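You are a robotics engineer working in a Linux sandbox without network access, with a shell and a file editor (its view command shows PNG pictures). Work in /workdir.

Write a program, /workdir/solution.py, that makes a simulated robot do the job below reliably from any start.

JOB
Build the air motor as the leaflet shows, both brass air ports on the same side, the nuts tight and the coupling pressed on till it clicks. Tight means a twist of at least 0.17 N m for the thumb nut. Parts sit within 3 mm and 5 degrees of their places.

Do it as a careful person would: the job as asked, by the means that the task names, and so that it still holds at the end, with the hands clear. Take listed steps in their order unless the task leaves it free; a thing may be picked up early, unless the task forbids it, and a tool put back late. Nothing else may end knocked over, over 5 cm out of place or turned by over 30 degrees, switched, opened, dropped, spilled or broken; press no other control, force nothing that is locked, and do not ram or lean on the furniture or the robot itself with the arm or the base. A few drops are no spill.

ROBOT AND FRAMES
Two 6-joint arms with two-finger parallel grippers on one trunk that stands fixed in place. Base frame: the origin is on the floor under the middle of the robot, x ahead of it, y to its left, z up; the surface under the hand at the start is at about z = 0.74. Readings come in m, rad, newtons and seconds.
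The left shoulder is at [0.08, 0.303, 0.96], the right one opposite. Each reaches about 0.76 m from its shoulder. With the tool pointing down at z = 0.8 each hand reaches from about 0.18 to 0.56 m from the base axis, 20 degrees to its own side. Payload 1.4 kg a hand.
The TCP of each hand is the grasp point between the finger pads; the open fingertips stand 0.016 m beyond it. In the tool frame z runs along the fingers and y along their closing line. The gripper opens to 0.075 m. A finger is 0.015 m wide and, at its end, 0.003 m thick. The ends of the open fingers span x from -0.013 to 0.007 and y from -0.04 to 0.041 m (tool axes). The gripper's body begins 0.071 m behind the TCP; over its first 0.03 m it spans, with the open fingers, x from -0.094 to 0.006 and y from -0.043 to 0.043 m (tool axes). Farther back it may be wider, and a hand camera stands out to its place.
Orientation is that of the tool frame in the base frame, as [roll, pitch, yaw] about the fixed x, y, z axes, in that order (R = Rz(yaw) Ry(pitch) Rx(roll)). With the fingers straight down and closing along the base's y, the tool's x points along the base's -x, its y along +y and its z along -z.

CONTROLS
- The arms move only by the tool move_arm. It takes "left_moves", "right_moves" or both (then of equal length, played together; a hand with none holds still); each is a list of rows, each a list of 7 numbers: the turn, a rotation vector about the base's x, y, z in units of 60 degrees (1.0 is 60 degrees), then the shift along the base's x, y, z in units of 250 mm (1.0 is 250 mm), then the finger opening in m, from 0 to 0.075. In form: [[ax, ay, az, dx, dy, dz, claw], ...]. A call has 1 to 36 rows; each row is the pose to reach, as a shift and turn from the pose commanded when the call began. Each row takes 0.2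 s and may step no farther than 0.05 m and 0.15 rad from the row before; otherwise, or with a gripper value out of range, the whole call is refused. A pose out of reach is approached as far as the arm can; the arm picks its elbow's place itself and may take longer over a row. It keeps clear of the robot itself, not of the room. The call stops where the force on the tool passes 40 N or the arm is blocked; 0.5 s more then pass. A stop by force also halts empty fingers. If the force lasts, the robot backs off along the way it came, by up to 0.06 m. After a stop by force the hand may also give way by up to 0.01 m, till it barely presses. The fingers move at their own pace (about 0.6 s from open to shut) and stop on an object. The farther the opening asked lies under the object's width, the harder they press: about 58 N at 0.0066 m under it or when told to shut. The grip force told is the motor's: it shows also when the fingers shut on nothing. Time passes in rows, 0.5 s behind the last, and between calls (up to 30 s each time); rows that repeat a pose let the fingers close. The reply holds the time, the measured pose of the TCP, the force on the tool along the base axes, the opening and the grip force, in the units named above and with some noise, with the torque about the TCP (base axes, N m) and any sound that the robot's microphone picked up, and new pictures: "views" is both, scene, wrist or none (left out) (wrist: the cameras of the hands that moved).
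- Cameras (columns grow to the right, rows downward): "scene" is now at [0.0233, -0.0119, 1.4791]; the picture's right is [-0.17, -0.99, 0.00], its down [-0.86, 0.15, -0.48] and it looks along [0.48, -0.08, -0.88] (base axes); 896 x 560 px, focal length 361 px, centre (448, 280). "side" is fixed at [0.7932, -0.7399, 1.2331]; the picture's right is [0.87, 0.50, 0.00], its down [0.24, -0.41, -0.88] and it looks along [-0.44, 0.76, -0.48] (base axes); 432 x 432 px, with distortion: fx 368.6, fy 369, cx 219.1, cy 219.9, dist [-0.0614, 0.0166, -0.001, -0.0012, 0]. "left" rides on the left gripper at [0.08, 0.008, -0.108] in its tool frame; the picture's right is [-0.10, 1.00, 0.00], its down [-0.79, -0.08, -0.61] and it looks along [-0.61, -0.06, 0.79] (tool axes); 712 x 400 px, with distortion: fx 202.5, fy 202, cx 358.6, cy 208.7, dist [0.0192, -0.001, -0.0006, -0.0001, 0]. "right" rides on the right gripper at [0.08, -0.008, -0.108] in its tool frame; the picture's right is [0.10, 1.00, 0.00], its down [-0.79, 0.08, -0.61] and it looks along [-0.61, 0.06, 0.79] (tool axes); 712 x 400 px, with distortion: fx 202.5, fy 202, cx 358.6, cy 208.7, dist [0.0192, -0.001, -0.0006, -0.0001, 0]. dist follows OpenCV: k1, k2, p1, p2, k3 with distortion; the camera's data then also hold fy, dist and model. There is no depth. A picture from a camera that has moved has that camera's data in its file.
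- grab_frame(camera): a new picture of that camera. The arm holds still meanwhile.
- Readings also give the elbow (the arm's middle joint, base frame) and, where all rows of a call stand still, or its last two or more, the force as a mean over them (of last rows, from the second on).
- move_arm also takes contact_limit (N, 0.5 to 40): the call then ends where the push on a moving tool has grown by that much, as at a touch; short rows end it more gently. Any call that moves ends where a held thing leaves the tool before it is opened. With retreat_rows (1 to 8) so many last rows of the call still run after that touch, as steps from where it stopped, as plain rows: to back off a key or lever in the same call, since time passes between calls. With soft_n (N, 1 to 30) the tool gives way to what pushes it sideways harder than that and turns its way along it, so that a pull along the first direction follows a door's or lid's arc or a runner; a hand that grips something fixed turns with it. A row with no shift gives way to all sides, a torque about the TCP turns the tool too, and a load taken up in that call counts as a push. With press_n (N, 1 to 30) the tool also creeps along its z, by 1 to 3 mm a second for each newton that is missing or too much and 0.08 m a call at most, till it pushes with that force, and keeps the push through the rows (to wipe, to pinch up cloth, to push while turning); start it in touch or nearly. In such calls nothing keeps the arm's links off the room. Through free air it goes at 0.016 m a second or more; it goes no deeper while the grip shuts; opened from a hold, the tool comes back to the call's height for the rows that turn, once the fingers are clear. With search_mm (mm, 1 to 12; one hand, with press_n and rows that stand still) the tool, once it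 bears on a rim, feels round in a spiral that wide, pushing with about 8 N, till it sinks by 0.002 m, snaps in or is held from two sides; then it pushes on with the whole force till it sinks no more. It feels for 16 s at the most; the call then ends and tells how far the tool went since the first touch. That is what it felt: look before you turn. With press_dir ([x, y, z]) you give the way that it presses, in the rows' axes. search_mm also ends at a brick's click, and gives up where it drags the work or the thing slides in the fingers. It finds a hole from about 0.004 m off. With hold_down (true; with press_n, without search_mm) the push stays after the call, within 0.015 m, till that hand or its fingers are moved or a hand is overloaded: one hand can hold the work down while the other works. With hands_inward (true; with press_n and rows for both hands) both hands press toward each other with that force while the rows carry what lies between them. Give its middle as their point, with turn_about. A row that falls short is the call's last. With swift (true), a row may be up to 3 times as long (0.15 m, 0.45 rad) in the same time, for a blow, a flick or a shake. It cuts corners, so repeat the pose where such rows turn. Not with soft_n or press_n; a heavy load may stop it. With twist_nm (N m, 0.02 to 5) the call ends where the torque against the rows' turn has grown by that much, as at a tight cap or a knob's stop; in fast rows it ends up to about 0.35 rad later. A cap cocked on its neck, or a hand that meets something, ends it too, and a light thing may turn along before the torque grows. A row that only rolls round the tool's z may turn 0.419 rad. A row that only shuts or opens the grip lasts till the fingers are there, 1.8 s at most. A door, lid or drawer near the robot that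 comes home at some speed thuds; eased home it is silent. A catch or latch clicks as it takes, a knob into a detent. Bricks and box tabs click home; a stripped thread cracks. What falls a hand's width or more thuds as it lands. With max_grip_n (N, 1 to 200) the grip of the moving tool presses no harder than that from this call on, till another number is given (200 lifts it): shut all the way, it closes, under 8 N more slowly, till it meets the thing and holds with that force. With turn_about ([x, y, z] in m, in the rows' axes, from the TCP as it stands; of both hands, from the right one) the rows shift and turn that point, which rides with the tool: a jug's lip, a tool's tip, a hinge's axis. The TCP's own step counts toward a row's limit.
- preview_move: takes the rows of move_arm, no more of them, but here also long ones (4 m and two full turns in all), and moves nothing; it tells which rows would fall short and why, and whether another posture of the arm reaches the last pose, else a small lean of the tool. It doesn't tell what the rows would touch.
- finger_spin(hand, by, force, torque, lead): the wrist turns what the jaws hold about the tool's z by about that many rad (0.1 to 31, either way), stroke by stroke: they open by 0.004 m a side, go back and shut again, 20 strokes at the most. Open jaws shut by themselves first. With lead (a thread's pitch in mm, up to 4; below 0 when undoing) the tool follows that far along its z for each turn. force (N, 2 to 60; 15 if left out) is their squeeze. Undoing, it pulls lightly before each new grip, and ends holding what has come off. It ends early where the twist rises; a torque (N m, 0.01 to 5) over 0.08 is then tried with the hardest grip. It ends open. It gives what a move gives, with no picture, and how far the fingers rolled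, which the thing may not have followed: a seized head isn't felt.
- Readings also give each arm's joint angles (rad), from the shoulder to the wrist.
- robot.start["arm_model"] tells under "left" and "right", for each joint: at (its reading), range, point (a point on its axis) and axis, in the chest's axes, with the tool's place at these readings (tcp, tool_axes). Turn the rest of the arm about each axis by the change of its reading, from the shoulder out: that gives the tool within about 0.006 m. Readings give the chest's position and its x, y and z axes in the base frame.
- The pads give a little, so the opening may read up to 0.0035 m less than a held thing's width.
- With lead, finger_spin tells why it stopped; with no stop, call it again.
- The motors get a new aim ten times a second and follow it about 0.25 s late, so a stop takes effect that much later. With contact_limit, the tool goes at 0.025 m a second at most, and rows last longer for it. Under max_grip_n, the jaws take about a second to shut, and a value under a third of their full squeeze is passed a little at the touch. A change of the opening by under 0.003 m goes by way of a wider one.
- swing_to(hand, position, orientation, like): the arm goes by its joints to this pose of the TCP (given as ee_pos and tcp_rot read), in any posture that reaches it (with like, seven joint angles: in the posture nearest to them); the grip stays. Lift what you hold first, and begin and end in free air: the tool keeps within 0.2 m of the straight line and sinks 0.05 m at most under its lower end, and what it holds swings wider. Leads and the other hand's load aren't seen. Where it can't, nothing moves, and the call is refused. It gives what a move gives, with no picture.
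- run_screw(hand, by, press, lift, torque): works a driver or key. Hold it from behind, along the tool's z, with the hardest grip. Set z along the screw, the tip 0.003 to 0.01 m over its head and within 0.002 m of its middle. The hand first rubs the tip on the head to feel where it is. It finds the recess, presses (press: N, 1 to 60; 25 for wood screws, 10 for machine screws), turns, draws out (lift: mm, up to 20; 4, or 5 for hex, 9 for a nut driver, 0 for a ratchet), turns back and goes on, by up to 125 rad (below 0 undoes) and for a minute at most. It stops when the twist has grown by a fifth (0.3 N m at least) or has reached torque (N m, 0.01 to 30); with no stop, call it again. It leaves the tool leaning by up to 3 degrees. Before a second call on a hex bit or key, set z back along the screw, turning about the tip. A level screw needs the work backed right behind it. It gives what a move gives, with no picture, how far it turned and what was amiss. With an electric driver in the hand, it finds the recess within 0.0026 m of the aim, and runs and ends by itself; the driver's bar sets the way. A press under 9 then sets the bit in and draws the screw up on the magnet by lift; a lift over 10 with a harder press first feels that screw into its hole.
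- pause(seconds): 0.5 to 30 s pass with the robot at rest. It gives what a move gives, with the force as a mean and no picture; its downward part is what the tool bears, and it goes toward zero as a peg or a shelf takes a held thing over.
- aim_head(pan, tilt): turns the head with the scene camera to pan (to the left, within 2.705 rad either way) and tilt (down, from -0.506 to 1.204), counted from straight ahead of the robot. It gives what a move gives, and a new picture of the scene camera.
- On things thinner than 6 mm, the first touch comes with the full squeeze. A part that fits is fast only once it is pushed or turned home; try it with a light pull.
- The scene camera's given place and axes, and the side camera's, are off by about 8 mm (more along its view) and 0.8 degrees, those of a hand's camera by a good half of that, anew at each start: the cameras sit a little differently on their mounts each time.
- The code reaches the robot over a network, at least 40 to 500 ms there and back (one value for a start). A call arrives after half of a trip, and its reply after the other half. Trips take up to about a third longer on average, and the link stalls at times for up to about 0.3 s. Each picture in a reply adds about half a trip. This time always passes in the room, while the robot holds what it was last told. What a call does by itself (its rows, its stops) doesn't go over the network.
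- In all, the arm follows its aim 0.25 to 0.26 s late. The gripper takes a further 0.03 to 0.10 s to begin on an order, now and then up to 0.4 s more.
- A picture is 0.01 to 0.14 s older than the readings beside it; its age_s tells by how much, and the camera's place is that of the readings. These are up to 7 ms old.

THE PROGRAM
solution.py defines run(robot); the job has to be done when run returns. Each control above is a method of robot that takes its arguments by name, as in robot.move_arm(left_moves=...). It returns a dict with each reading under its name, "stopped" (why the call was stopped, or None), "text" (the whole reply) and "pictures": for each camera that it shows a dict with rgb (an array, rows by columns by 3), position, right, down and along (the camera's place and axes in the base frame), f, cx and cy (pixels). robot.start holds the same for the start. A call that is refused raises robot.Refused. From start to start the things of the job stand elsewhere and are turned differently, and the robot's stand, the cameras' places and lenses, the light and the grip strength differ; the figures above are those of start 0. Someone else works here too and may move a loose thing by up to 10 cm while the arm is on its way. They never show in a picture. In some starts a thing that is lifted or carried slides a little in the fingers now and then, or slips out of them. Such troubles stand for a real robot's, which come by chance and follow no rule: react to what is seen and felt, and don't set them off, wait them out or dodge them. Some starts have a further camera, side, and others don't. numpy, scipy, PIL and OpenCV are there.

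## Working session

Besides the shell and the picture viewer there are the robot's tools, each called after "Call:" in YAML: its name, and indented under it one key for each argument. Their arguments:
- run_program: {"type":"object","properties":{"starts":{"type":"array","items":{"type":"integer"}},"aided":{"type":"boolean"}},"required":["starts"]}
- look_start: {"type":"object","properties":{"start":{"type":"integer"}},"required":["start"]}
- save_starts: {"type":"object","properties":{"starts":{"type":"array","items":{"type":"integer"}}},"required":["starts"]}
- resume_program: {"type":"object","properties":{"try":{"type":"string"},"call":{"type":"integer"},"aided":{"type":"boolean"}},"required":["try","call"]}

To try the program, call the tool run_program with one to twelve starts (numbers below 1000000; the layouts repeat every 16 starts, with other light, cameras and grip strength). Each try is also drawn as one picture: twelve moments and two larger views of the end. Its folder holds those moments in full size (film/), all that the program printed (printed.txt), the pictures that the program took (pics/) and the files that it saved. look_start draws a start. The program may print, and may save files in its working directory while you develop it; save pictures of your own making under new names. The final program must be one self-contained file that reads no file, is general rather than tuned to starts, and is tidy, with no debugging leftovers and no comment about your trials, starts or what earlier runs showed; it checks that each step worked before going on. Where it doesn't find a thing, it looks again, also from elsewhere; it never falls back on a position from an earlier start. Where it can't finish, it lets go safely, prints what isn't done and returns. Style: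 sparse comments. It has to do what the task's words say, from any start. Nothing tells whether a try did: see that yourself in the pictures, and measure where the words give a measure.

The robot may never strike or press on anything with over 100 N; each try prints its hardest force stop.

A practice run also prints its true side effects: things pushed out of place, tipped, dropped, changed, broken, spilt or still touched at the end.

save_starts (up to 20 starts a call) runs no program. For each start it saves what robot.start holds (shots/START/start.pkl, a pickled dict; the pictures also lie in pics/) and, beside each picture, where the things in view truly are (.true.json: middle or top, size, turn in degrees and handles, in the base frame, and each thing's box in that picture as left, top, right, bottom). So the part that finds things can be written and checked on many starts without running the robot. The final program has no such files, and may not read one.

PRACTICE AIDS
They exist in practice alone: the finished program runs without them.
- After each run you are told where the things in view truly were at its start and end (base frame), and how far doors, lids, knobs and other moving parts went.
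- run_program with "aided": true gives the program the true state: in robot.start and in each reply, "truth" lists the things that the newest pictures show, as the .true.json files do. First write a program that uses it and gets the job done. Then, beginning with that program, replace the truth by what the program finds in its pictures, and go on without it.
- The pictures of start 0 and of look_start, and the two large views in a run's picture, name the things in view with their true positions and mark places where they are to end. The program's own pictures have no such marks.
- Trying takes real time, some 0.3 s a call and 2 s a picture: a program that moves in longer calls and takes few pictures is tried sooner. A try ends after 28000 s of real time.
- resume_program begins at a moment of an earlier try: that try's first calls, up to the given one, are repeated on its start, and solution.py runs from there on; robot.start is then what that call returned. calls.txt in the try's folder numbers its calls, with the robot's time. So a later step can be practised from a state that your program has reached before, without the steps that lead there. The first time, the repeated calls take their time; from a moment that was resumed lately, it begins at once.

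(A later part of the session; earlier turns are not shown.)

```bash
cd /workdir; cat src/f_arm*; cat src/i_hands*
```

```text
# ---------------------------------------------------------------- moving the arms

STIFFNESS = np.array([80, 80, 80, 40, 10, 10])
STICK = 2.4 * MM


class Trouble(Exception):
    """A step has failed in a way that the caller may be able to mend."""


class Stopped(Trouble):
    """The robot has ended a move on its force reading."""


def camera_mount(side):
    s = 1 if side == "left" else -1
    return rigid(pose(np.array([[-0.0975 * s, -0.7866, -0.6097], [0.9952, -0.077 * s, -0.0597 * s], [0, -0.6126, 0.7904]]),
                      [0.08, 0.008 * s, -0.1066]))


class Arm:
    """One arm. Poses given to it are true poses of the tool."""

    def __init__(self, robot, scene, side):
        self.robot, self.scene, self.side = robot, scene, side
        self.tool = ToolFrame(scene.filter, side, robot.start)
        self.camera = Frame(scene.filter, self.tool, camera_mount(side), spread([4, 4, 6], 0.4))
        self.command, self.opening, self.held, self.other = self.tool.reading, 0.075, None, None
        self.reply, self.load, self.trim, self.grip_gap = robot.start, 0.0, np.zeros(3), 0.0
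        self.adrift, self.failures = False, []
        self.home = pose(tool_axes(0), [0.24, np.sign(SHOULDER[side][1]) * 0.44, 0.95])
        scene.tools.append(self.tool)

    def pose(self):
        return self.tool.pose()

    def reach(self, *poses):
        """The room left to the joints' ends and to the other arm's side of the bench."""
        return min(min(self.tool.joints_for(T)[1], 3 * (np.sign(self.home[1, 3]) * T[1, 3] + 0.22)) for T in poses)

    def outward(self, T):
        return unit((T[:3, 3] - SHOULDER[self.side]) * [1, 1, 0])

    def take(self, reply):
        self.reply = reply
        for tool in self.scene.tools:
            tool.read(reply)
        return reply

    def play(self, commands, opening=None, **options):
        self.opening = self.opening if opening is None else opening
        for i in range(0, len(commands), 36):
            part = commands[i:i + 36]
            rows = [[*(rotvec(T[:3, :3] @ self.command[:3, :3].T) / (60 * DEG)).tolist(),
                     *((T[:3, 3] - self.command[:3, 3]) / 0.25).tolist(), float(self.opening)] for T in part]
            reply = self.take(self.robot.move_arm(**{self.side + "_moves": rows}, **options))
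            short = "out of reach" in reply["text"]
            self.command = self.tool.reading if reply["stopped"] or short else part[-1]
            self.adrift |= bool(reply["stopped"]) or short
            if self.held and self.tool.shape.gap < 0.45 * self.grip_gap:
                lost = self.let_go()
                with suppress(Stopped):
                    self.relax()
                raise Trouble("the %s slipped out of the fingers" % lost.name)
            if reply["stopped"] and "twist_nm" not in options:
                raise Stopped("the %s arm was stopped: %s" % (self.side, reply["stopped"]))
            if short and norm(commands[-1][:3, 3] - self.command[:3, 3]) > 0.015:
                raise Trouble("the %s arm fell short" % self.side)
            if reply["stopped"] or short:
                break
        return reply

    def let_go(self):
        thing, self.held, self.load = self.held, None, 0.0
        thing.attach(self.scene.world)
        return thing

    def aim(self, T, push=0.0):
        """The joint command that holds the hand at T under its load while it pushes down."""
        q, room = self.tool.joints_for(T)
        if q is None or room < -0.01 and room < self.tool.joints_for(self.pose())[1] - 0.01:
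            raise Trouble("a pose is out of reach")
        force = (self.load - push) * T[2, :3]
        point = apply(self.held.rel, self.held.shape.middle) if self.held else np.array([0, 0, 0.016])
        return q + jacobian(self.side, q).T @ np.r_[force, np.cross(point, force)] / STIFFNESS

    def follow(self, poses, opening=None, step=0.04, hold=2, push=0.0, **options):
        """Goes through the poses, from each to the next by its joints."""
        commands, q = [self.command], joints(self.side, self.command)
        for T in poses:
            goal = np.clip(self.aim(T, push), Q_MIN - [0, 0, 0.06, 0, 0, 0], Q_MAX)
            q = goal if q is None else q
            d = twist(commands[-1], forward(self.side, goal))
            n = max(1, int(np.ceil(max(norm(d[:3]) / step, norm(d[3:]) / 0.14))))
            while True:
                part = [forward(self.side, q + (goal - q) * (i + 1) / n) for i in range(n)]
                steps = np.array([twist(a, b) for a, b in zip([commands[-1], *part], part)])
                if norm(steps[:, :3]).max() < 0.048 and norm(steps[:, 3:]).max() < 0.147 or n > 80:
                    break
                n += 1
            commands, q = commands + part, goal
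        return self.play(commands[1:] + commands[-1:] * hold, opening, **options)

    def line(self, T, opening=None, step=0.02, **options):
        start = self.pose()
        n = max(1, int(np.ceil(norm(T[:3, 3] - start[:3, 3]) / step)))
        return self.follow([blend(start, T, (i + 1) / n) for i in range(n)], opening, **options)

    def miss(self, T):
        return T[:3, 3] - self.pose()[:3, 3]

    def sink(self, T, gain=0.0, **options):
        """A step down to T. The joints stick, so the command leads by the trim, which is learnt in free air."""
        self.line(shifted(T, self.trim), **options)
        self.trim = np.clip(self.trim + np.clip(gain * self.miss(T), -0.005, 0.005), -0.012, 0.012)
        return self.miss(T)

    def relax(self):
        """Takes the lead out of the command, so that the hand stays where it is when it is shaken."""
        self.follow([self.pose()], hold=1)

    def fingers(self, opening, **options):
        return self.play([self.command], opening, **options)

    def view(self):
        return View(self.robot.grab_frame(camera=self.side)["pictures"][self.side], self.camera)

    def look(self, *wanted, watch=None):
        """Takes a picture and fits it. The held part may have slid, and the watched one may have been moved."""
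        for again in (0, 1):
            if again:
                self.take(self.robot.pause(seconds=0.7))
            view, T = self.view(), self.pose()
            if self.held:
                slide = self.held.variance(spread([0, 0, 4], 0), pose(None, T[:3, 3]))
                slide += self.held.variance(spread([0.5 + 3 * again, 0, 0.5 + 3 * again], [0, 6 + 8 * again, 0]), T)
                self.scene.has_moved(view, self.held, slide)
            if watch:
                shove = watch.variance(spread([6, 6, 0], [0, 0, 8]), pose(None, watch.pose()[:3, 3]))
                self.scene.has_moved(view, watch, shove)
            found = self.scene.fit(view, wanted)
            if wanted[0] in found and len(set(found) & set(wanted)) >= min(2, len(wanted)):
                break
        return found

    def surface(self, T=None):
        """Points on the hand, the forearm and the upper arm."""
        T = self.pose() if T is None else T
        t = np.linspace(0, 1, 7)[:, None, None, None]
        hand = [(p[:, None] * t + p * (1 - t)).reshape(-1, 3) for p in Gripper.pieces(self.tool.shape.gap)]
        hand = np.unique(np.round(np.vstack(hand) / 0.008), axis=0) * 0.008
        points = chain(self.side, self.tool.joints_for(T)[0])[1]
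        bones = np.vstack([np.linspace(points[i], points[i + 1], 9) for i in (1, 2, 3)])
        ball = 0.04 * unit(np.array(block(*[(-1, 0, 1)] * 3), float))
        return np.vstack([apply(T, hand), (bones[:, None] + ball).reshape(-1, 3)])

    def clearance(self, T, gap, points):
        low = min(apply(T, p)[:, 2].min() for p in Gripper.pieces(gap)[::-1]) - TABLE
        return min(low, Gripper.distance(apply(inv(T), points), gap))

    def outline(self, T):
        """Corners of the hand and its load."""
        P = np.vstack(Gripper.pieces(self.opening))
        return apply(T, np.vstack([P, apply(self.held.rel, self.held.shape.corners)]) if self.held else P)

    def above(self, T, height):
        """A pose higher up. A nearly straight arm misses its aim, so it is drawn in as it rises."""
        q = self.tool.joints_for(T)[0]
        straight = 1 if q is None else ramp(q[2], 55 * DEG, 40 * DEG)
        return shifted(T, height * (UP - 0.4 * straight * self.outward(T)))

    def raised(self, T, level):
        """Poses that take the hand and its load from T up above a level, drawing in where the reach ends."""
        path, need = [], level - self.outline(T)[:, 2].min()
        steps = int(np.ceil(need / 0.03))
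        for i in range(steps):
            options = [shifted(self.above(T, need / steps), k * 0.004 * self.outward(T)) for k in (*range(0, -14, -1), 1, 2, 3)]
            T = next((U for bend in (48 * DEG * (i > 0), 0) for U in options
                      if self.reach(U) > 0.015 and self.tool.joints_for(U)[0][2] > bend), options[0])
            path.append(T)
        return path

    def route_room(self, poses, gap):
        """The least room that the hand and its load have along a route, not counting its tight ends."""
        qs = [self.tool.joints_for(T) for T in poses]
        if min(room for _, room in qs[1:]) < 0:
            return -1.0
        points = np.vstack([self.scene.cloud(self.pose()[:3, 3], 2, self.held), self.other.surface()])
        load = self.held and ConvexHull(apply(self.held.rel, self.held.shape.corners)).equations
        least = 0.03
        for (a, _), (b, _) in zip(qs, qs[1:]):
            for t in np.linspace(0, 1, int(np.abs(b - a).max() / 0.04) + 2)[1:]:
                T = self.tool.true_pose(a + t * (b - a))
                near = points[np.abs(points - T[:3, 3]).max(1) < 0.28]
                room = self.clearance(T, gap, near)
                if self.held:
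                    P = apply(inv(T), near[norm(near - T[:3, 3]) < 0.11])
                    room = min(room, self.outline(T)[:, 2].min() - TABLE, *(P @ load[:, :3].T + load[:, 3]).max(1))
                ends = min(norm(T[:3, 3] - E[:3, 3]) for E in (poses[0], poses[-1]))
                least = min(least, room + max(0, 0.014 - 0.25 * ends))
        return least

    def route(self, T, opening=None, least=0.003):
        """Poses that lead to T through free air, or None. Corners are repeated so that they are not cut."""
        start, best = self.pose(), (least, None)
        gap = max(self.tool.shape.gap, self.opening if opening is None else opening)
        routes = [(0, []), (0.85, []), (0.87, []), (0.89, []), (0.87, [self.home]), (0.835, [])]
        for level, via in routes[int(norm(T[:2, 3] - start[:2, 3]) > 0.04):]:
            up, down = self.raised(start, level), [T, *self.raised(T, level)]
            poses = [*up, *up[-1:] * 2, *via, *down[1:][-1:] * 2, *down[::-1]]
            best = max(best, (self.route_room([start, *poses], gap), poses), key=lambda b: b[0])
            if best[0] > 0.012:
                break
        return best[1]

    def travel(self, T, opening=None, route=None):
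        route = route or self.route(T, opening)
        if not route:
            raise Trouble("no free way for the %s arm" % self.side)
        self.follow(route, opening, hold=4)
        self.trim = -STICK * UP
        if norm(self.miss(T)) > 0.025:
            raise Trouble("the %s hand did not get to its place" % self.side)

    def park(self):
        if norm(self.pose()[:3, 3] - self.home[:3, 3]) > 0.02:
            self.travel(self.home, route=self.route(self.home, least=-0.02))
        if self.adrift:
            # After a move that was cut short, only an absolute move tells again what the robot is aiming at.
            T = forward(self.side, self.aim(self.home))
            self.take(self.robot.swing_to(hand=self.side, position=T[:3, 3].tolist(),
                                          orientation=Rotation.from_matrix(T[:3, :3]).as_euler("xyz").tolist()))
            self.command, self.adrift = T, False
# ---------------------------------------------------------------- taking and leaving things

class Hands(Bench):
    def come_to(self, plan, alone=True):
        """Brings the open fingers round a thing."""
        arm, thing, grip, planned = plan.arm, plan.thing, plan.grip, plan.thing.pose()
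        self.sought = whole = self.base if thing in self.built else thing
        if alone:
            arm.other.park()

        def goal(height=0.0):
            return arm.above(thing.pose() @ plan.hold, height)

        def check(most):
            found = arm.look(thing, *self.landmarks(thing), watch=whole)
            d = twist(planned, thing.pose())
            if not (thing in found or thing is whole and len(set(found) & set(self.landmarks(thing))) > 1) \
                    or norm(d[:3]) > most or norm(d[3:]) > 12 * DEG:
                raise Trouble("the %s is not where it was" % thing.name)

        top = apply(thing.pose(), thing.shape.corners)[:, 2].max()
        arm.travel(arm.raised(goal(), max(top + 0.02, arm.outline(goal())[:, 2].min() + 0.045))[-1], grip.wide)
        check(0.02)
        if self.face_port(thing):
            raise Trouble("the port of the %s is on the other side" % thing.name)
        if norm(twist(planned, thing.pose())[:3]) > 0.005 and \
                strain(arm, goal(), [grip.wide], self.scene.cloud(planned[:3, 3], 0.3, whole), 0.02, 0.001) == np.inf:
            raise Trouble("the %s is not where it was" % thing.name)
        planned = thing.pose()
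        arm.follow([*arm.raised(goal(0.02), arm.outline(arm.pose())[:, 2].min() - 0.01)[::-1], goal(0.02)])
        for again in range(3):
            if again:
                arm.line(goal(0.02))
            arm.sink(goal(0.012), 0.8)
            check(0.01)
            arm.sink(goal(0.004), 0.7)
            if arm.sink(goal(), 0.3)[2] < -0.0015:
                arm.sink(shifted(goal(), 0.5 * arm.miss(goal())))
            arm.relax()
            check(0.01)
            miss = arm.miss(goal())
            note("  at grip", mm(miss))
            if abs(miss[2]) < 0.0013 + 0.0005 * again and norm(miss[:2]) < 0.0025 + 0.0005 * again:
                break
        if norm(miss) > 0.007:
            raise Trouble("the fingers do not get round the %s" % thing.name)

    def landmarks(self, thing):
        """The parts of the motor that can be seen, if the thing is on it or on its way there."""
        if thing not in self.built and not isinstance(thing.parent, ToolFrame):
            return []
        return [t for t in self.built[::-1] if t is not thing and t.name not in ("vane", "bearing")]

    @staticmethod
    def close_on(arm, thing, grip):
        arm.grip, arm.grip_gap = grip, arm.fingers(0)[arm.side + "_finger_gap"]
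        note("  closed", thing.name, arm.grip_gap)
        if not max(grip.width - 0.005, 0.0008) < arm.grip_gap < grip.width + 0.003:
            raise Trouble("the fingers missed the %s" % thing.name)

    def pick(self, plan):
        arm, thing, grip = plan.arm, plan.thing, plan.grip
        note("PICK", thing.name, arm.side, "%.2f" % plan.cost, show(thing.pose() @ plan.hold), show(plan.target @ plan.hold))
        if arm.held is thing:
            return
        self.come_to(plan)
        self.close_on(arm, thing, grip)
        arm.held, arm.load = thing, sum(WEIGHTS[t.name] for t in self.scene.things if t.rides_on(thing))
        thing.attach(arm.tool)
        thing.loosen(spread([0.4, 2, 0.3], [2, 0.7, 2]), arm.pose())
        arm.tool.forget(0.7)
        point = [grip.x, 0, grip.tip + 0.004]
        self.filter.constrain(arm.tool, thing, lambda T: [apply(T, point)[1], T[1, 2]], [0.2 * MM, 0.4 * DEG])
        if thing.name == "vane":
            self.filter.constrain(arm.tool, thing, lambda T: T[1, 0], 0.3 * DEG)
        self.lift(arm)
        self.see_held(arm)

    @staticmethod
    def see_held(arm, *marks, watch=None):
        found = arm.look(arm.held, *marks, watch=watch)
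        if arm.held not in found:
            raise Trouble("the %s sits askew in the fingers" % arm.held.name)
        return found

    def lift(self, arm, height=0.025):
        """Straight up, and clear of the motor if the load is on it."""
        level = arm.outline(arm.pose())[:, 2].min() + height
        if arm.held and self.built and arm.held is not self.base \
                and norm(arm.held.pose()[:2, 3] - self.base.pose()[:2, 3]) < 0.05:
            level = max(level, self.motor_top() + 0.012)
        arm.follow(arm.raised(arm.pose(), level), step=0.015)

    def motor_top(self):
        return max(apply(t.pose(), t.shape.corners)[:, 2].max() for t in self.built)

    @staticmethod
    def release(arm, opening):
        arm.load = 0.0
        arm.relax()
        arm.let_go()
        arm.fingers(opening)
        arm.tool.forget(0.7)

    def set_down(self, plan):
        arm, thing = plan.arm, plan.thing

        def goal(height):
            return shifted(plan.target, UP * height) @ inv(thing.rel)

        arm.travel(goal(0.025))
        arm.look(thing)
        arm.line(goal(0.016))
        arm.sink(goal(0.008), 0.8)
        arm.look(thing)
        arm.sink(goal(0.001))
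        arm.sink(goal(-0.001), push=arm.load, step=0.005)
        note("  set down", mm(arm.miss(goal(0))), state(arm))
        self.release(arm, plan.grip.wide)
        self.sought = thing
        thing.loosen(spread([1, 1, 3], [3, 3, 1.5]), pose(None, thing.pose()[:3, 3]))
        self.settle(thing)
        self.lift(arm, 0.03)
        if isinstance(plan.grip, Pinch):
            self.examine(thing)
        elif thing not in arm.look(thing, watch=thing):
            raise Trouble("the %s did not stay where it was put" % thing.name)

    def move(self, plan):
        self.pick(plan)
        self.set_down(plan)

    def free_spots(self, thing, side):
        """Places on the bench, away from the motor, that the hand on that side reaches; the best first."""
        P = self.scene.cloud(np.array([0.3, 0, TABLE]), 0.7, thing)[::3, :2]
        spots = np.array(block(np.arange(0.28, 0.47, 0.02), side * np.arange(0.1, 0.47, 0.02), [TABLE]))
        spots = spots[self.top[tuple(np.round((spots[:, :2] - GRID[0, 0]) / CELL).astype(int).T)] > 0]
        # The coupling is still about when a hand holds the motor from the side.
        way = [1, thing.name != "coupling"]
        room = np.array([min(norm(P - s[:2]).min(), norm((s[:2] - self.site[:2, 3]) * way) - 0.06) for s in spots])
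        score, best = np.minimum(room - thing.shape.radius, 0.07) - 0.15 * norm(spots[:, :2] - [0.36, 0.2 * side]), []
        for i in np.argsort(-score):
            if room[i] > thing.shape.radius + 0.01 and all(norm(spots[i] - s) > 0.05 for s in best):
                best.append(spots[i])
        return best

    def aside(self, thing, rests, grips=None, then=None, spots=3):
        """A plan to leave a thing in one of its rests on a free spot; if possible so that `then` finds a way on from there."""
        side, best = np.sign(thing.pose()[1, 3]) or 1, None
        for spot in self.free_spots(thing, side)[:spots] + self.free_spots(thing, -side)[:spots // 3]:
            targets = [shifted(T, spot) for T in rests]
            first = plan_carry(self.scene, self.arms, thing, targets, 0.025, grips=grips)
            best = best or first
            if first and (not then or then(first.target)):
                return first
            targets = [T for T in targets if first and len(targets) > 1 and then(T)]
            plan = targets and plan_carry(self.scene, self.arms, thing, targets, 0.025, grips=grips)
            if plan:
                return plan
        return best

    def stand_up(self, thing):
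        """A plan that sets a fallen part upright, or else lays it down where that can be done."""
        kind, down = thing.name, way_down(thing)
        steep = Pinch(*PINCHES[kind], (46, 52, 57, 62, -42, -36, -30))
        flat = Pinch(*PINCHES[kind], (90, 110, 70, 130, -90, -70, -110, -50))
        sides = [resting(kind, down if down[1] else (1, 0, 0), a) for a in AROUND[::2]]

        def then(here):
            spot = [*apply(here, thing.shape.middle)[:2], TABLE]
            plan = plan_carry(self.scene, self.arms, thing, spun([pose(None, spot)]), 0.025, grips=[steep], here=here)
            return plan and plan.cost < 3.5

        # A nut on its head may be taken from any side, and the cylinder may stand on either end.
        for R in [rz(np.pi / 3)] * 6 if down[2] > 0 else [ry(np.pi)] * 2 if kind == "cylinder" else [np.eye(3)]:
            thing.turn(R, thing.shape.middle)
            plan = self.aside(thing, sides, [SHANK], then) if down[2] > 0 \
                else self.aside(thing, spun([np.eye(4)]), [steep], spots=9)
            if plan:
                return plan
        return self.aside(thing, sides, [flat], then, 6)

    def set_aside(self, thing, then=None):
        """Moves a thing to a better place. If it is hemmed in, a neighbour goes instead."""
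        near = [t for t in self.scene.things if t.name in ("cylinder", "plate", "nut", "coupling") and t not in (thing, *self.built)
                and norm(t.pose()[:2, 3] - thing.pose()[:2, 3]) < t.shape.span + thing.shape.span + 0.03]
        for mover in (thing, *near):
            if lying(mover.pose()) and mover.name in FALLS:
                plan = self.stand_up(mover)
            else:
                rests, way = spun([np.eye(4)], AROUND[::2] if mover.shape.period else [0]), then if mover is thing else None
                plan = self.aside(mover, rests, None, way) or mover.name in ENDS and self.aside(mover, rests, ENDS[mover.name], way)
            if plan:
                return self.move(plan)
        raise Trouble("no hand can take the %s" % thing.name)

    def fetch(self, thing, targets, rise, tilts=(-15, 60), headings=AROUND, grips=None):
        """Takes a thing so that it can be put on one of the targets, moving it to a better place first if need be."""
        def way(here=None):
            return plan_carry(self.scene, self.arms, thing, targets(), rise, tilts, grips, headings, here=here)

        for _ in range(5):
            for arm in self.arms:
                if arm.held and arm.held.name != "vane" and (arm.held is not thing or isinstance(arm.grip, Pinch) or not way()):
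                    self.put_away(arm)
            plan = None if thing.parent is self.world and lying(thing.pose()) else way()
            if plan:
                self.pick(plan)
                return plan
            if thing.name == "vane":
                break
            note("RELAY")
            self.set_aside(thing, way)
        raise Trouble("no hand can bring the %s to its place" % thing.name)

    def put_away(self, arm):
        """Leaves what a hand holds on a free spot."""
        thing, rests = arm.held, spun([np.eye(4)], AROUND if arm.held.shape.period else [0])
        self.lift(arm)
        plan = self.aside(thing, rests, spots=12)
        if not plan and isinstance(arm.grip, Pinch):
            down = min(FALLS[thing.name], key=lambda d: abs(d[2]) - d @ thing.rel[2, :3])
            plan = self.aside(thing, [resting(thing.name, down, a) for a in AROUND], spots=12)
        if not plan:
            raise Trouble("there is no place to leave the %s" % thing.name)
        self.set_down(plan)

    def clear_hands(self, keep=()):
        """Lets go of everything but the kinds of things to keep, and parks the arms."""
        for arm in sorted(self.arms, key=lambda a: -a.pose()[2, 3]):
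            low = arm.outline(arm.pose())[:, 2].min()
            if arm.held and arm.held.name not in keep:
                self.put_away(arm)
            elif low < 0.85:
                arm.relax()
                if not arm.held:
                    arm.fingers(max(arm.opening, min(0.075, arm.tool.shape.gap + 0.012)))
                self.lift(arm, 0.855 - low)
            arm.park()
```

```bash
cd /workdir; sed -n 1,260p src/j_job*
```

```text
# ---------------------------------------------------------------- the job

class Seat:
    """Where a kind of part belongs on another. Heights are over that place, in mm: the part first meets something at
    `entry`, is lowered by `stages`, and may be left under `enough`. It ends with the given play (mm, degrees)."""

    def __init__(self, kind, on, place, entry, stages, enough, play, tilts=(-15, 30), turn=0.0, headings=AROUND, grips=None):
        self.kind, self.on, self.rel, self.play = kind, on, pose(rz(turn), np.array(place) * MM), spread(*play)
        self.entry, self.stages, self.enough = entry * MM, np.array(stages) * MM, enough * MM
        self.tilts, self.headings, self.grips, self.rise = tilts, headings, grips, self.entry - self.stages[-1] + 0.02
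        self.thing = self.arm = self.hold = self.turn = None

    def pose(self):
        return self.on.pose() @ self.rel

    def targets(self):
        turns = np.arange(0, 2 * np.pi - 0.01, SHAPES[self.kind].period or 2 * np.pi)
        return spun([shifted(self.pose(), UP * self.stages[-1])], turns)

    def over(self, height, offset=(0, 0), turn=0.0):
        """The tool's pose that holds the part at a height. The rotor keeps to the middle of the bore till it is low."""
        T = self.pose() @ self.turn @ pose(rz(turn), [*offset, height]) @ inv(self.thing.rel)
        return shifted(T, self.on.pose()[:3, 1] * 0.002 * ramp(height, 0.01, 0.013) * (self.kind == "rotor"))

    def height(self):
        return (inv(self.pose()) @ self.thing.pose())[2, 3]

    def filled(self):
        """Whether the part has got there and is out of the fingers."""
        return bool(self.thing) and self.thing is not self.arm.held \
            and norm((inv(self.pose()) @ self.thing.pose())[:2, 3]) < 0.006


PITCH, LEAD_IN, TIGHT = 1 * MM, 6 * MM, 0.44
ROLL_STIFFNESS = 7.0
TRIES = 6


class Job(Hands):
    # ------------------------------------------------------------ lowering a part into its seat

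    def loose(self, kind):
        return min((t for t in self.scene.all(kind) if t not in self.built),
                   key=lambda t: (t.parent is self.world, t is not self.sought, norm(t.pose()[:2, 3] - [0.3, 0])))

    def see_both(self, arm):
        marks = self.landmarks(arm.held)
        if not set(self.see_held(arm, *marks, watch=self.base)) & set(marks):
            self.sought = self.base
            raise Trouble("the motor is not where it was")

    def carry_to(self, seat):
        seat.thing = None
        plan = self.fetch(self.loose(seat.kind), seat.targets, seat.rise, seat.tilts, seat.headings, seat.grips)
        seat.thing, seat.arm, seat.hold = plan.thing, plan.arm, plan.target @ plan.hold
        seat.turn = pose(rz(heading(inv(seat.pose()) @ plan.target)))
        T = seat.over(seat.entry + 0.02)
        plan.arm.other.park()
        plan.arm.travel([T, *plan.arm.raised(T, self.motor_top() + 0.012)][-1])
        self.see_both(plan.arm)

    def line_up(self, seat):
        """Brings the part to rest just over the opening."""
        arm = seat.arm
        for _ in range(3):
            arm.line(seat.over(seat.entry + 0.016))
            arm.trim = -STICK * UP
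            arm.sink(seat.over(seat.entry + 0.009), 0.8)
            arm.sink(seat.over(seat.entry + 0.005), 0.6)
            self.see_both(arm)
            if norm(arm.miss(seat.over(seat.entry + 0.005))) < 0.003:
                break
        arm.sink(seat.over(seat.entry + 0.003), 0.5)
        arm.sink(seat.over(seat.entry + 0.0015), 0.5)
        note("  lined up", mm(arm.miss(seat.over(seat.entry + 0.0015))), state(arm))

    def wiggle(self, arm, at, radius, turn, push):
        """Pushes down while circling and twisting about the pose at(offset, turn), which frees a part from a chamfer."""
        angles = np.arange(19) * np.pi / 3
        radii = radius * np.minimum(angles / (2 * np.pi), 1) * np.minimum((angles[-1] - angles) / 3, 1)
        poses = [at(r * rz(a)[:2, 0], turn * np.sin(a * 2 / 3)) for a, r in zip(angles, radii)]
        self.base.loosen(spread([0.7, 0.7, 0], [0, 0, 1]))
        arm.follow([shifted(T, arm.trim * [1, 1, 0]) for T in poses], push=push)

    def lower(self, seat, height):
        """Lets the part down to a height. Says whether it got there."""
        arm, near = seat.arm, height + min(0.002, 0.4 * (seat.enough - seat.stages[-1]))
        arm.sink(seat.over(height), step=0.003)
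        note("  lower", seat.kind, mm(height), mm((inv(seat.pose()) @ seat.thing.pose())[:3, 3]), state(arm))
        for radius, goal in ((0.002, near), (0.004, max(near, seat.enough))):
            if seat.height() > goal:
                self.wiggle(arm, lambda *way: seat.over(height, *way), radius, (1.5 if seat.thing.shape.period else 6) * DEG, 2)
                note("  wiggle", mm(radius), mm((inv(seat.pose()) @ seat.thing.pose())[:3, 3]), state(arm))
        return seat.height() < height + 0.002

    def insert(self, seat):
        """Fetches a part and lowers it as far as it goes. It stays in the fingers."""
        self.carry_to(seat)
        for _ in range(3):
            self.line_up(seat)
            for height in seat.stages:
                if not self.lower(seat, height):
                    break
            if seat.height() < seat.enough:
                return
            seat.thing.loosen(spread([0.4, 0, 0.4], [0, 1.5, 0]), seat.arm.pose())
        raise Trouble("the %s does not go in" % seat.kind)

    def leave(self, seat):
        self.release(seat.arm, seat.arm.grip.narrow)
        self.lift(seat.arm, 0.03)

    def assume(self, seat, height=0.0):
        """Takes it that the part is at a height over its seat."""
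        seat.thing.reset(seat.on, seat.rel @ pose(None, UP * height), seat.play)
        if seat.thing not in self.built:
            self.built.append(seat.thing)

    def inspect(self, arm, seat, height=0.0):
        """How far the part stands over that height, as a hand's camera sees it; infinite if it is not there."""
        thing, cocks = seat.thing, seat.kind == "bearing"
        if not arm or norm(arm.pose()[:3, 3] - seat.pose()[:3, 3]) > 0.16:
            arm = self.peek(seat.pose()[:3, 3], 0 if arm else 40 * DEG)
        self.assume(seat, height)
        self.base.loosen(spread([0.7, 0.7, 0], [0, 0, 0.7]))
        thing.loosen(spread([0.2, 0.2, 4], [6, 6, 0] if cocks else [1.5, 1.5, 0]))
        found = arm.look(thing, *self.landmarks(thing), watch=self.base)
        rel = inv(seat.pose()) @ thing.pose()
        note("INSPECT", thing.name, thing in found, show(rel))
        return rel[2, 3] - height + cocks * thing.shape.radius * np.sin(lean(rel)) if thing in found else np.inf

    def confirm(self, seat, most, height=0.0):
        """Makes sure that a part that was left is down in its seat. If not, it counts as loose again."""
        if self.inspect(seat.arm, seat, height) > most and self.inspect(None, seat, height) > most:
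            self.sought, seat.thing = seat.thing, None
            self.built.remove(self.sought)
            self.sought.attach(self.world)
            raise Trouble("the %s is not in its seat" % seat.kind)
        self.assume(seat, height)

    def press(self, seat, axes, top, opening, force, radius=0.0):
        """Pushes with the fingertips toward the height top over a seat. Says whether they got there."""
        arm = seat.arm

        def goal(height, offset=(0, 0)):
            return pose(axes, apply(seat.pose(), [*offset, top + height]) - 0.016 * axes[:, 2])

        self.assume(seat)
        if norm(arm.miss(goal(0.022))[:2]) > 0.02:
            arm.other.park()
            arm.travel(arm.raised(goal(0), self.motor_top() + 0.025)[-1], opening)
        arm.line(goal(0.022), opening)
        arm.look(*self.landmarks(seat.thing), watch=self.base)
        arm.trim = -STICK * UP
        arm.sink(goal(0.014), 0.8)
        with suppress(Stopped):
            arm.sink(goal(0), step=0.004)
            arm.sink(goal(0), push=force, step=0.008)
            if radius:
                self.wiggle(arm, lambda offset, _: goal(0, offset), radius, 0, force)
        down = arm.miss(goal(0))[2] > -0.0025
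        note("  press", mm(arm.miss(goal(0))), state(arm))
        arm.relax()
        self.lift(arm, 0.03)
        return down

    # ------------------------------------------------------------ the steps

    def choose_site(self):
        """The motor is built where both hands reach it, its ports facing away, so that each can work at one stud."""
        def cost(spot):
            return 8 * norm(spot[:2] - [0.34, 0]) + sum(1 + 9 * ("rack" in t.name) for t in self.in_the_way(spot))

        self.site = pose(rz(np.pi / 2), min(np.array(block((0.32, 0.34, 0.36), np.linspace(-0.04, 0.04, 5), [TABLE])), key=cost))

    def in_the_way(self, spot):
        return [t for t in self.scene.things if not t.rides_on(self.base)
                and norm(apply(t.pose(), t.shape.skin)[:, :2] - spot[:2]).min() < 0.05 + 0.5 * t.shape.height]

    def place_base(self, play=1.0):
        d, tall = twist(self.site, self.base.pose()), any(t.name == "nut" for t in self.built)
        if norm(d[:3]) > 0.03 * play or norm(d[3:]) > 20 * DEG * play:
            for spot in np.linspace(self.site[:3, 3], self.base.pose()[:3, 3], 4 if tall else 1):
                for thing in self.in_the_way(spot):
                    if "rack" not in thing.name:
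                        self.set_aside(thing)
            if tall:
                self.slide_motor()
            else:
                self.set_down(self.fetch(self.base, lambda: [self.site], 0.025))
        if not self.built and self.face_port(self.base):
            raise Trouble("the port of the base is on the other side")
        self.built = self.built or [self.base]

    def slide_motor(self):
        """With nuts on it the motor is too tall to be lifted by its base, so it is slid back, or else left where it is."""
        base, start = self.base, self.base.pose()
        plan = plan_carry(self.scene, self.arms, base, [self.site], 0.025, (-15, 64), [FLANKS])
        if not plan:
            return
        arm = plan.arm
        note("SLIDE", arm.side, show(start), show(start @ plan.hold))
        self.come_to(plan)
        self.close_on(arm, base, FLANKS)
        hold = inv(base.pose()) @ arm.pose()
        try:
            arm.follow([blend(start, self.site, t) @ hold for t in np.linspace(0, 1, 12)[1:]], step=0.01)
        finally:
            T = arm.pose() @ inv(hold)
            base.rel = pose(rz(heading(T)), [*T[:2, 3], TABLE])
            base.loosen(spread([3, 3, 0], [0, 0, 4]))
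        arm.relax()
        arm.fingers(FLANKS.wide)
        self.lift(arm)
        arm.look(*self.landmarks(base), watch=base)
        self.clear_hands()

    def fit_part(self, seat):
        if not seat.filled():
            self.insert(seat)
            with suppress(Stopped):
                seat.arm.sink(seat.over(0), push=seat.arm.load + 3)
            note("  home", mm(seat.height()), state(seat.arm))
            self.leave(seat)
        self.confirm(seat, 0.003)

    def fit_bearing(self, seat):
        if not seat.filled():
            self.insert(seat)
            self.leave(seat)
        for force, radius in ((6, 0), (14, 0.0015), (20, 0.0025)):
            down = self.press(seat, tool_axes(heading(seat.hold) + np.pi), 0.008, 0.016, force, radius)
            seat.arm.fingers(0.04)
            if down and self.inspect(seat.arm, seat) < 0.0035:
                return self.assume(seat)
        self.confirm(seat, 0.003)

    @staticmethod
    def turn_for(rotor, slot):
        """The turn of the rotor that brings a slot to the wide side of the bore."""
        return wrap((slot + 1) * np.pi / 2 - heading(rotor.rel))

    def turn_rotor(self, rotor, slot, offset=0.0):
        by = self.turn_for(rotor, slot) + offset
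        if abs(by) < 8 * DEG:
            return
        plan = plan_carry(self.scene, self.arms, rotor, [rotor.pose() @ pose(rz(by))], 0.02, (0, 0), [SHAFT], sweep=by)
        if not plan:
            raise Trouble("no hand can turn the rotor")
        arm = plan.arm
        note("TURN", by / DEG, arm.side)
        self.come_to(plan)
        self.close_on(arm, rotor, SHAFT)
        hold, start = inv(rotor.pose()) @ arm.pose(), arm.pose()
        try:
            arm.follow([rotor.pose() @ pose(rz(a)) @ hold for a in np.linspace(0, by, 2 + int(abs(by) / 0.13))[1:]])
        finally:
            rotor.turn(rz(heading(arm.pose()) - heading(start)))
            rotor.loosen(spread([0.2, 0.2, 0.1], [0.3, 0.3, 3]))
            self.base.loosen(spread([0.5, 0.5, 0], [0, 0, 0.7]))
```

```bash
cd /workdir; sed -n 260,480p src/j_job*; cat src/k_run*; cat src/g_grasp*
```

```text
            self.base.loosen(spread([0.5, 0.5, 0], [0, 0, 0.7]))
        arm.relax()
        arm.fingers(SHAFT.wide)
        self.lift(arm)
        arm.look(rotor, *self.landmarks(rotor), watch=self.base)
        note("  rotor", show(rotor.rel))

    def fit_vane(self, seat, slot):
        rotor = seat.on

        def cost(offset):
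            total, by = 2 * offset ** 2, self.turn_for(rotor, slot) + offset
            for a in (by - 5 * DEG, by + 5 * DEG):
                targets = [rotor.pose() @ pose(rz(a)) @ inv(rotor.pose()) @ T for T in seat.targets()]
                plan = total < np.inf and plan_carry(self.scene, self.arms, self.loose("vane"), targets, seat.rise, seat.tilts)
                total += plan.cost / 2 if plan else np.inf
            return total + 0.3 * (abs(by) > 8 * DEG)

        if not seat.filled():
            self.turn_rotor(rotor, slot, min(np.array([0, 20, -20, 35, -35, 48, -48]) * DEG, key=cost))
            self.insert(seat)
            self.leave(seat)
        if self.inspect(seat.arm, seat) > 0.005:
            self.press(seat, seat.hold[:3, :3], 0.042, 0.001, 3)
            self.confirm(seat, 0.005)
        self.assume(seat)

    def start_nut(self, seat):
        if not seat.filled():
            self.insert(seat)
            seat.arm.sink(seat.over(LEAD_IN), push=2)
            self.leave(seat)
        self.confirm(seat, 0.003, LEAD_IN)

    def nut_on(self, seat):
        return seat.thing, self.left if seat.pose()[1, 3] > self.base.pose()[1, 3] else self.right

    @staticmethod
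    def on_nut(nut, yaw):
        return pose(None, nut.pose()[:3, 3]) @ NUT.tool(yaw, 0)

    def roll(self, arm, nut, to, lead=0.0, **options):
        """Turns the hand round the nut's axis to a heading. Returns the reply and how far it went clockwise."""
        out = np.arctan2(*arm.outward(nut.pose())[1::-1])

        def now():
            return out + wrap(heading(arm.pose()) + np.pi - out)

        start = now()
        steps = np.linspace(start, to, 2 + int(abs(to - start) / 0.135))[1:]
        reply = arm.follow([shifted(self.on_nut(nut, a), UP * lead * (a - start) / (2 * np.pi)) for a in steps], **options)
        return reply, start - now()

    def grip_nut(self, arm, nut, yaw):
        self.roll(arm, nut, yaw)
        self.base.loosen(spread([0.7, 0.7, 0], [0, 0, 2]))
        if nut not in arm.look(nut, *self.landmarks(nut), watch=self.base):
            raise Trouble("the nut is not to be seen")
        arm.line(self.on_nut(nut, yaw))
        self.close_on(arm, nut, NUT)

    @staticmethod
    def free_nut(arm):
        arm.relax()
        arm.fingers(NUT.wide)

    def stroke(self, arm, nut, first, last, twist_nm):
        """One turn of the nut by the fingers. Says whether the twist rose."""
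        self.grip_nut(arm, nut, first)
        reply, turned = self.roll(arm, nut, last, PITCH, push=5, twist_nm=twist_nm)
        nut.rel = shifted(nut.rel, -UP * PITCH * turned / (2 * np.pi))
        nut.loosen(spread([0, 0, 0.1], 0))
        note("  stroke", round(turned / DEG), "height", mm(nut.rel[2, 3] - 0.07), state(arm))
        self.free_nut(arm)
        return bool(reply["stopped"])

    def reach_nut(self, arm, nut, yaw, alone):
        self.come_to(Plan(0, arm, nut, NUT, inv(nut.pose()) @ self.on_nut(nut, yaw), None), alone)

    def run_nut_down(self, seat):
        """Spins a nut till it is about a turn from the plate."""
        nut, arm = self.nut_on(seat)
        out = np.arctan2(*arm.outward(nut.pose())[1::-1])

        def span():
            ends = []
            for sign in (1, -1):
                ways = out + sign * np.arange(0, 125, 5) * DEG
                ends.append(ways[max(0, np.argmin([arm.reach(self.on_nut(nut, a)) > 0.09 for a in ways] + [0]) - 1)])
            return ends

        self.reach_nut(arm, nut, out, True)
        for _ in range(30):
            first, last = span()
            spare = (nut.rel[2, 3] - 0.07 - 0.6 * MM) / PITCH * 2 * np.pi
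            if spare < 0.6 or self.stroke(arm, nut, first, max(last, first - spare), 0.28):
                return self.clear_hands()
        raise Trouble("the nut does not run down")

    def hold_motor(self, arm):
        def way():
            return plan_carry(self.scene, [arm], self.base, [self.base.pose()], 0.025, (59, 61), [FLANKS])

        if not way() and norm(self.loose("coupling").pose()[:2, 3] - self.base.pose()[:2, 3]) < 0.3:
            self.set_aside(self.loose("coupling"))
        plan = way()
        if not plan:
            raise Trouble("no hand can hold the motor")
        note("HOLD", show(self.base.pose() @ plan.hold))
        self.come_to(plan)
        self.close_on(arm, self.base, FLANKS)
        arm.relax()
        self.base.loosen(spread([1.5, 1.5, 0], [0, 0, 2]))
        arm.look(*self.landmarks(self.base), watch=self.base)

    def tighten(self, seat):
        """One hand holds the motor by its flanks while the other turns the nut home."""
        nut, arm = self.nut_on(seat)
        self.hold_motor(arm.other)
        middle = wrap(heading(arm.other.pose()) + np.pi / 2, np.pi) + np.sign(SHOULDER[arm.side][1]) * 33 * DEG
        first, last = middle + 29 * DEG, middle - 29 * DEG
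        self.reach_nut(arm, nut, first, False)
        for _ in range(30):
            if self.stroke(arm, nut, first, last, 0.28) and self.pull_tight(arm, nut, first, last):
                break
        else:
            raise Trouble("the nut does not get tight")
        seated = self.inspect(arm, seat) < 0.0025
        self.clear_hands()
        if not seated:
            raise Trouble("the nut jams above the plate")

    def pull_tight(self, arm, nut, first, last):
        """Winds up the soft wrist by the angle that the wanted twist takes, till the nut follows no more."""
        self.grip_nut(arm, nut, first)
        twists, angle = [], TIGHT / ROLL_STIFFNESS + 0.9 * DEG
        while len(twists) < 30 and wrap(heading(arm.pose()) + np.pi - last) > 0:
            reply = arm.follow([self.on_nut(nut, heading(arm.pose()) + np.pi - angle)], hold=4)
            twists.append(reply[arm.side + "_torque"][2])
            note("  tight %.1f %.2f" % (heading(arm.pose()) / DEG, twists[-1]), "holder", reply[arm.other.side + "_torque"][2], "lag %.2f" % (rotvec(arm.command[:3, :3] @ arm.tool.reading[:3, :3].T)[2] / DEG))
            if len(twists) > 2 and (np.mean(twists[-2:]) > TIGHT or max(twists[-3:]) < 0.55 * TIGHT):
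                break
        self.free_nut(arm)
        return np.mean(twists[-2:]) > 0.9 * TIGHT

    def fit_coupling(self, seat):
        self.insert(seat)
        arm, clicked = seat.arm, False
        for push in np.arange(4, 32, 3):
            with suppress(Stopped):
                arm.sink(seat.over(max(0, seat.height() - 0.002)), push=push, step=0.01)
            note("  push", push, mm(seat.height()), state(arm))
            if clicked:
                break
            clicked = "snap" in arm.reply["text"] or "click" in arm.reply["text"]
        here = arm.pose()
        with suppress(Stopped):
            for share in (0.6, 0.3, 0):
                arm.follow([here], push=share * push, hold=0)
        if not clicked and seat.height() > 0.001:
            raise Trouble("the coupling did not click")
        self.release(arm, arm.grip.narrow)
        self.assume(seat)

    def steps(self):
        """The steps of the leaflet, each as its name, a method and the arguments."""
        base, rotor = self.base, self.scene.all("rotor")[0]
        yield "placing the base", self.place_base
        yield "the lower bearing", self.fit_bearing, Seat(
            "bearing", base, [0, 0, 8], 8, (3.5,), 6.6, ([0.15, 0.15, 0.1], 0.2), (-15, 38), 0, (0, np.pi), [Grip(5.3, 26)])
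        yield "the cylinder", self.fit_part, Seat(
            "cylinder", base, [0, 0, 16], 66, (60, 48, 36, 24, 12, 4, 0), 5, ([0.4, 0.4, 0.1], [0.1, 0.1, 0.7]))
        yield "the rotor", self.fit_part, Seat(
            "rotor", base, [0, 0, 7.3], 39.5, (33, 22, 13, 10, 4, 0), 5, ([0.4, 0.4, 0.2], [0.3, 0.3, 2]), (-15, 45), np.pi / 2)
        for slot in range(4):
            a = -slot * np.pi / 2
            yield "vane %d" % (slot + 1), self.fit_vane, Seat(
                "vane", rotor, rz(a) @ [15, 0, 8.7], 39.5, (33.5, 26, 20), 28, ([1.2, 0.2, 0.3], [0.5, 1.5, 2]), (30, 65), a), slot
        for slot in (4, 5):
            yield "turning the vanes in", self.turn_rotor, rotor, slot
        yield "the end plate", self.fit_part, Seat(
            "plate", base, [0, 0, 56], 28.5, (25, 20, 12, 4, 0), 5, ([0.5, 0.5, 0.1], [0.1, 0.1, 0.9]))
        yield "the upper bearing", self.fit_bearing, Seat(
            "bearing", base, [0, 0, 62], 22.5, (17, 9.5), 16, ([0.5, 0.5, 0.1], 0.2), (-15, 45))
        nuts = [Seat("nut", base, [x, 0, 70], 12, (6.5,), 9.5, ([0.15, 0.15, 0.3], 0.1), (-15, 45)) for x in STUDS]
        for name, step in (("starting", self.start_nut), ("running down", self.run_nut_down), ("tightening", self.tighten)):
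            for number, seat in enumerate(nuts):
                yield "%s nut %d" % (name, number + 1), step, seat
        yield "the coupling", self.fit_coupling, Seat(
            "coupling", base, [0, 0, 72], 12.5, (8,), 10.5, ([0.5, 0.5, 0.3], 0.5), (0, 10))

    def prepare(self):
        for number in range(2):
            with suppress(Trouble):
                self.survey(number)
                break
        else:
            self.survey(2)
        self.choose_site()

    def attempt(self, step, *arguments):
        """Does a step. After a failure the bench is looked over, and the step is tried in another way."""
        for number in range(TRIES):
            try:
                if number:
                    self.clear_hands(GRIPS if number % 2 else ["vane"])
                    self.take_stock()
                self.place_base(0.6 if number > 1 else 1.0)
                step(*arguments)
                break
            except Exception as trouble:
                note("TROUBLE", repr(trouble), "" if isinstance(trouble, Trouble) else traceback.format_exc())
                if number == TRIES - 1:
                    raise
                for arm in self.arms:
                    arm.failures.append(arm.pose())
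        self.left.failures, self.right.failures, self.sought = [], [], None
def run(robot):
    job, todo = Job(robot), [("the whole motor",)]
    try:
        job.prepare()
        todo = list(job.steps())
        while todo:
            job.attempt(*todo[0][1:])
            todo.pop(0)
    except Exception as trouble:
        print("Stopped, since %s. Not done: %s." % (trouble, ", ".join(step[0] for step in todo)))
    for last in (False, False, True):
        try:
            job.clear_hands()
            break
        except Exception as trouble:
            if last:
                print("The hands are not clear, since %s." % trouble)
    if not todo:
        print("The air motor is built.")
# ---------------------------------------------------------------- choosing a grip

TILTS = np.array([0, 10, 20, 30, 38, 45, 50, 52.5, 55, 60, 62, 64, -15]) * DEG
AROUND = np.arange(-180, 180, 15) * DEG


class Grip:
    """Where a part is gripped: how low the fingertips reach on it, its width there, and from which headings."""

    def __init__(self, tip, width, turns=None, back=0.0, room=22, x=0.0):
        self.tip, self.width, self.back, self.x = tip * MM, width * MM, back * MM, x * MM
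        self.turns = None if turns is None else np.array([t + k for t in turns for k in (0, 180)]) * DEG
        self.wide, self.narrow = min(0.075, self.width + room * MM), self.width + 0.008

    def tool(self, turn, tilt):
        """The tool's pose in the part's frame."""
        R = tool_axes(turn, tilt)
        pad = np.array([4 * MM * np.clip(tilt / (20 * DEG), -1, 1), 0, 0.016])
        return pose(R, rz(turn) @ [-self.back, 0, 0] + [self.x, 0, self.tip] - R @ pad)

    def holds(self, tilts):
        """Pairs of a cost and the tool's poses on the part that have it."""
        return [(1.5 * tilt ** 2 + 0.3 * (tilt < 0), [self.tool(a, tilt) for a in (AROUND if self.turns is None else self.turns)])
                for tilt in TILTS if tilts[0] - 0.1 < tilt / DEG < tilts[1] + 0.1]


class Pinch(Grip):
    """A grip on a fallen part, at a place on its axis and at the given angles between the fingers and that axis."""

    def __init__(self, place, width, turns, angles):
        super().__init__(place - 4, width, turns)
        self.angles = np.array(angles) * DEG

    def holds(self, tilts):
        ways = [tool_axes(turn + np.pi * (a < 0), a) for turn in self.turns for a in self.angles]
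        return [(0.0, [pose(R, UP * (self.tip + 0.004) - 0.0105 * R[:, 2]) for R in ways])]


GRIPS = {"base": [Grip(5, 54, (-33, 33)), Grip(8, 54, (-33, 33))], "cylinder": [Grip(16, 54, (-33, 33))],
         "plate": [Grip(2.5, 54, (-30, 0, 30)), Grip(6, 54, (-30, 0, 30))], "rotor": [Grip(55, 10, range(0, 180, 15), room=36)],
         "bearing": [Grip(4.5, 26)], "nut": [Grip(16, 24)],
         "vane": [Grip(28, 3, (0,), 3), Grip(31, 3, (0,), 3.5), Grip(31.5, 3, (-7, 7), 3.5)],
         "coupling": [Grip(10, 22), Grip(16.5, 22, back=-1), Grip(26.5, 15, back=-1.5)]}
SHAFT, FLANKS, NUT = Grip(63, 10, range(0, 180, 15)), Grip(44, 55.5, (-8, 0, 8), -1), Grip(18, 24, room=11)
# Grips for a part whose flanks are out of reach: by a stud, or by one end with a finger in the middle hole.
ENDS = {"base": [Grip(52, 6, range(0, 180, 30), x=x) for x in STUDS],
        "cylinder": [Grip(32, 20.5, turns, room=16, x=x) for turns in ([90], [75, 105]) for x in (-30, 30)],
        "plate": [Grip(9.5, 28, turns, room=16, x=x) for turns in ([90], [75, 105]) for x in (-26, 26)]}
PINCHES = {"nut": (20, 24, [0]), "coupling": (13, 22, [0]), "rotor": (33, 36, [0]), "cylinder": (25, 54, [-34, 34])}
SHANK = Pinch(5, 14, [0], (-124, -130, -136, 138, 143))
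WEIGHTS = {"base": 4.0, "cylinder": 1.7, "plate": 2.5, "rotor": 2.5, "bearing": 0.2, "vane": 0.0, "nut": 0.4, "coupling": 0.3}


def strain(arm, T, gaps, points, rise, least=0.0025):
    """The cost of coming down to T from rise above it; infinite where that cannot be done."""
    room = arm.reach(T)
    if room < 0.03:
        return np.inf
    room = min(room, arm.reach(arm.above(T, rise)))
    if room < 0.03 or arm.reach(shifted(T, 0.004 * arm.outward(T))) < 0:
        return np.inf
    floor = min(apply(T, p)[:, 2].min() for p in Gripper.BODY) - TABLE - 0.002
    P, q = apply(inv(T), points), arm.tool.joints_for(T)[0]
    free = min(floor, *(Gripper.distance(P - h * T[2, :3], gap) for h in (0, 0.012, 0.03) for gap in gaps))
    if free < least:
        return np.inf
    failed = sum(norm(d[:3]) < 0.08 and norm(d[3:]) < 0.35 for d in (twist(T, U) for U in arm.failures))
    stretched = 2 * ramp(q[2], 52 * DEG, 26 * DEG) + 3 * ramp(q[2], 36 * DEG, 26 * DEG)
    return 0.04 / room + stretched + failed + (floor < 0.007) + 0.003 / (free - least + 0.001) + 0.1 * abs(q[5])


class Plan:
    """Which arm takes which thing, the tool's pose on the thing, and the thing's pose at the end."""

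    def __init__(self, cost, arm, thing, grip, hold, target):
        self.cost, self.arm, self.thing, self.grip, self.hold, self.target = cost, arm, thing, grip, hold, target


def spun(targets, turns=AROUND):
    return [T @ pose(rz(a)) for T in targets for a in turns]


def best_end(arm, grip, ends, points, rise):
    """The cheapest of the tool poses at which a part might be left, as (cost, pose)."""
    return min(((strain(arm, T, (grip.width, grip.narrow), points, rise, -0.001), T) for T in ends), key=lambda e: e[0])


def plan_carry(scene, arms, thing, targets, rise, tilts=(-15, 60), grips=None, headings=AROUND, sweep=0.0, here=None):
    """The best way to take a thing, unless it is held already, and bring it down to one of the targets; or None."""
    here, best = thing.pose() if here is None else here, None
    points = [scene.cloud(T[:3, 3], 0.3, thing) for T in (here, targets[0])]
    for arm in arms:
        if arm.held is thing:
            turns = [0] if thing.shape.period or lying(targets[0]) else np.subtract(headings, heading(inv(thing.rel)) + np.pi)
            cost, end = best_end(arm, arm.grip, [T @ inv(thing.rel) for T in spun(targets, turns)], points[1], rise)
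            return Plan(cost, arm, thing, arm.grip, inv(thing.rel), end @ thing.rel) if cost < np.inf else None
    skin = np.vstack([apply(inv(thing.pose()) @ t.pose(), t.shape.skin) for t in scene.things if t.rides_on(thing)])
    for grip in grips or GRIPS[thing.name]:
        own = skin[skin[:, 2] > grip.tip + 0.03]
        for base, holds in grip.holds(tilts):
            for arm in (a for a in arms if not a.held and (not best or best.cost > base + 0.4)):
                end = None
                for hold in holds:
                    cost = base + strain(arm, here @ hold, [grip.wide], points[0], 0.025)
                    if cost == np.inf or Gripper.distance(apply(inv(hold), own), grip.wide, False) < 0.001:
                        continue
                    if end is None or grip.turns is not None:
                        turns = np.subtract(headings, heading(hold) + np.pi) if grip.turns is None else [0]
                        more, end = best_end(arm, grip, [T @ hold for T in spun(targets, turns)], points[1], rise)
                    if sweep and more < np.inf:
                        more += max(strain(arm, here @ pose(rz(a)) @ hold, [grip.width], points[0], rise)
                                    for a in np.linspace(0, sweep, 6)[1:-1])
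                    if cost + more < (best.cost if best else np.inf):
                        best = Plan(cost + more, arm, thing, grip, hold, end @ inv(hold))
        if best:
            break
    return best
```

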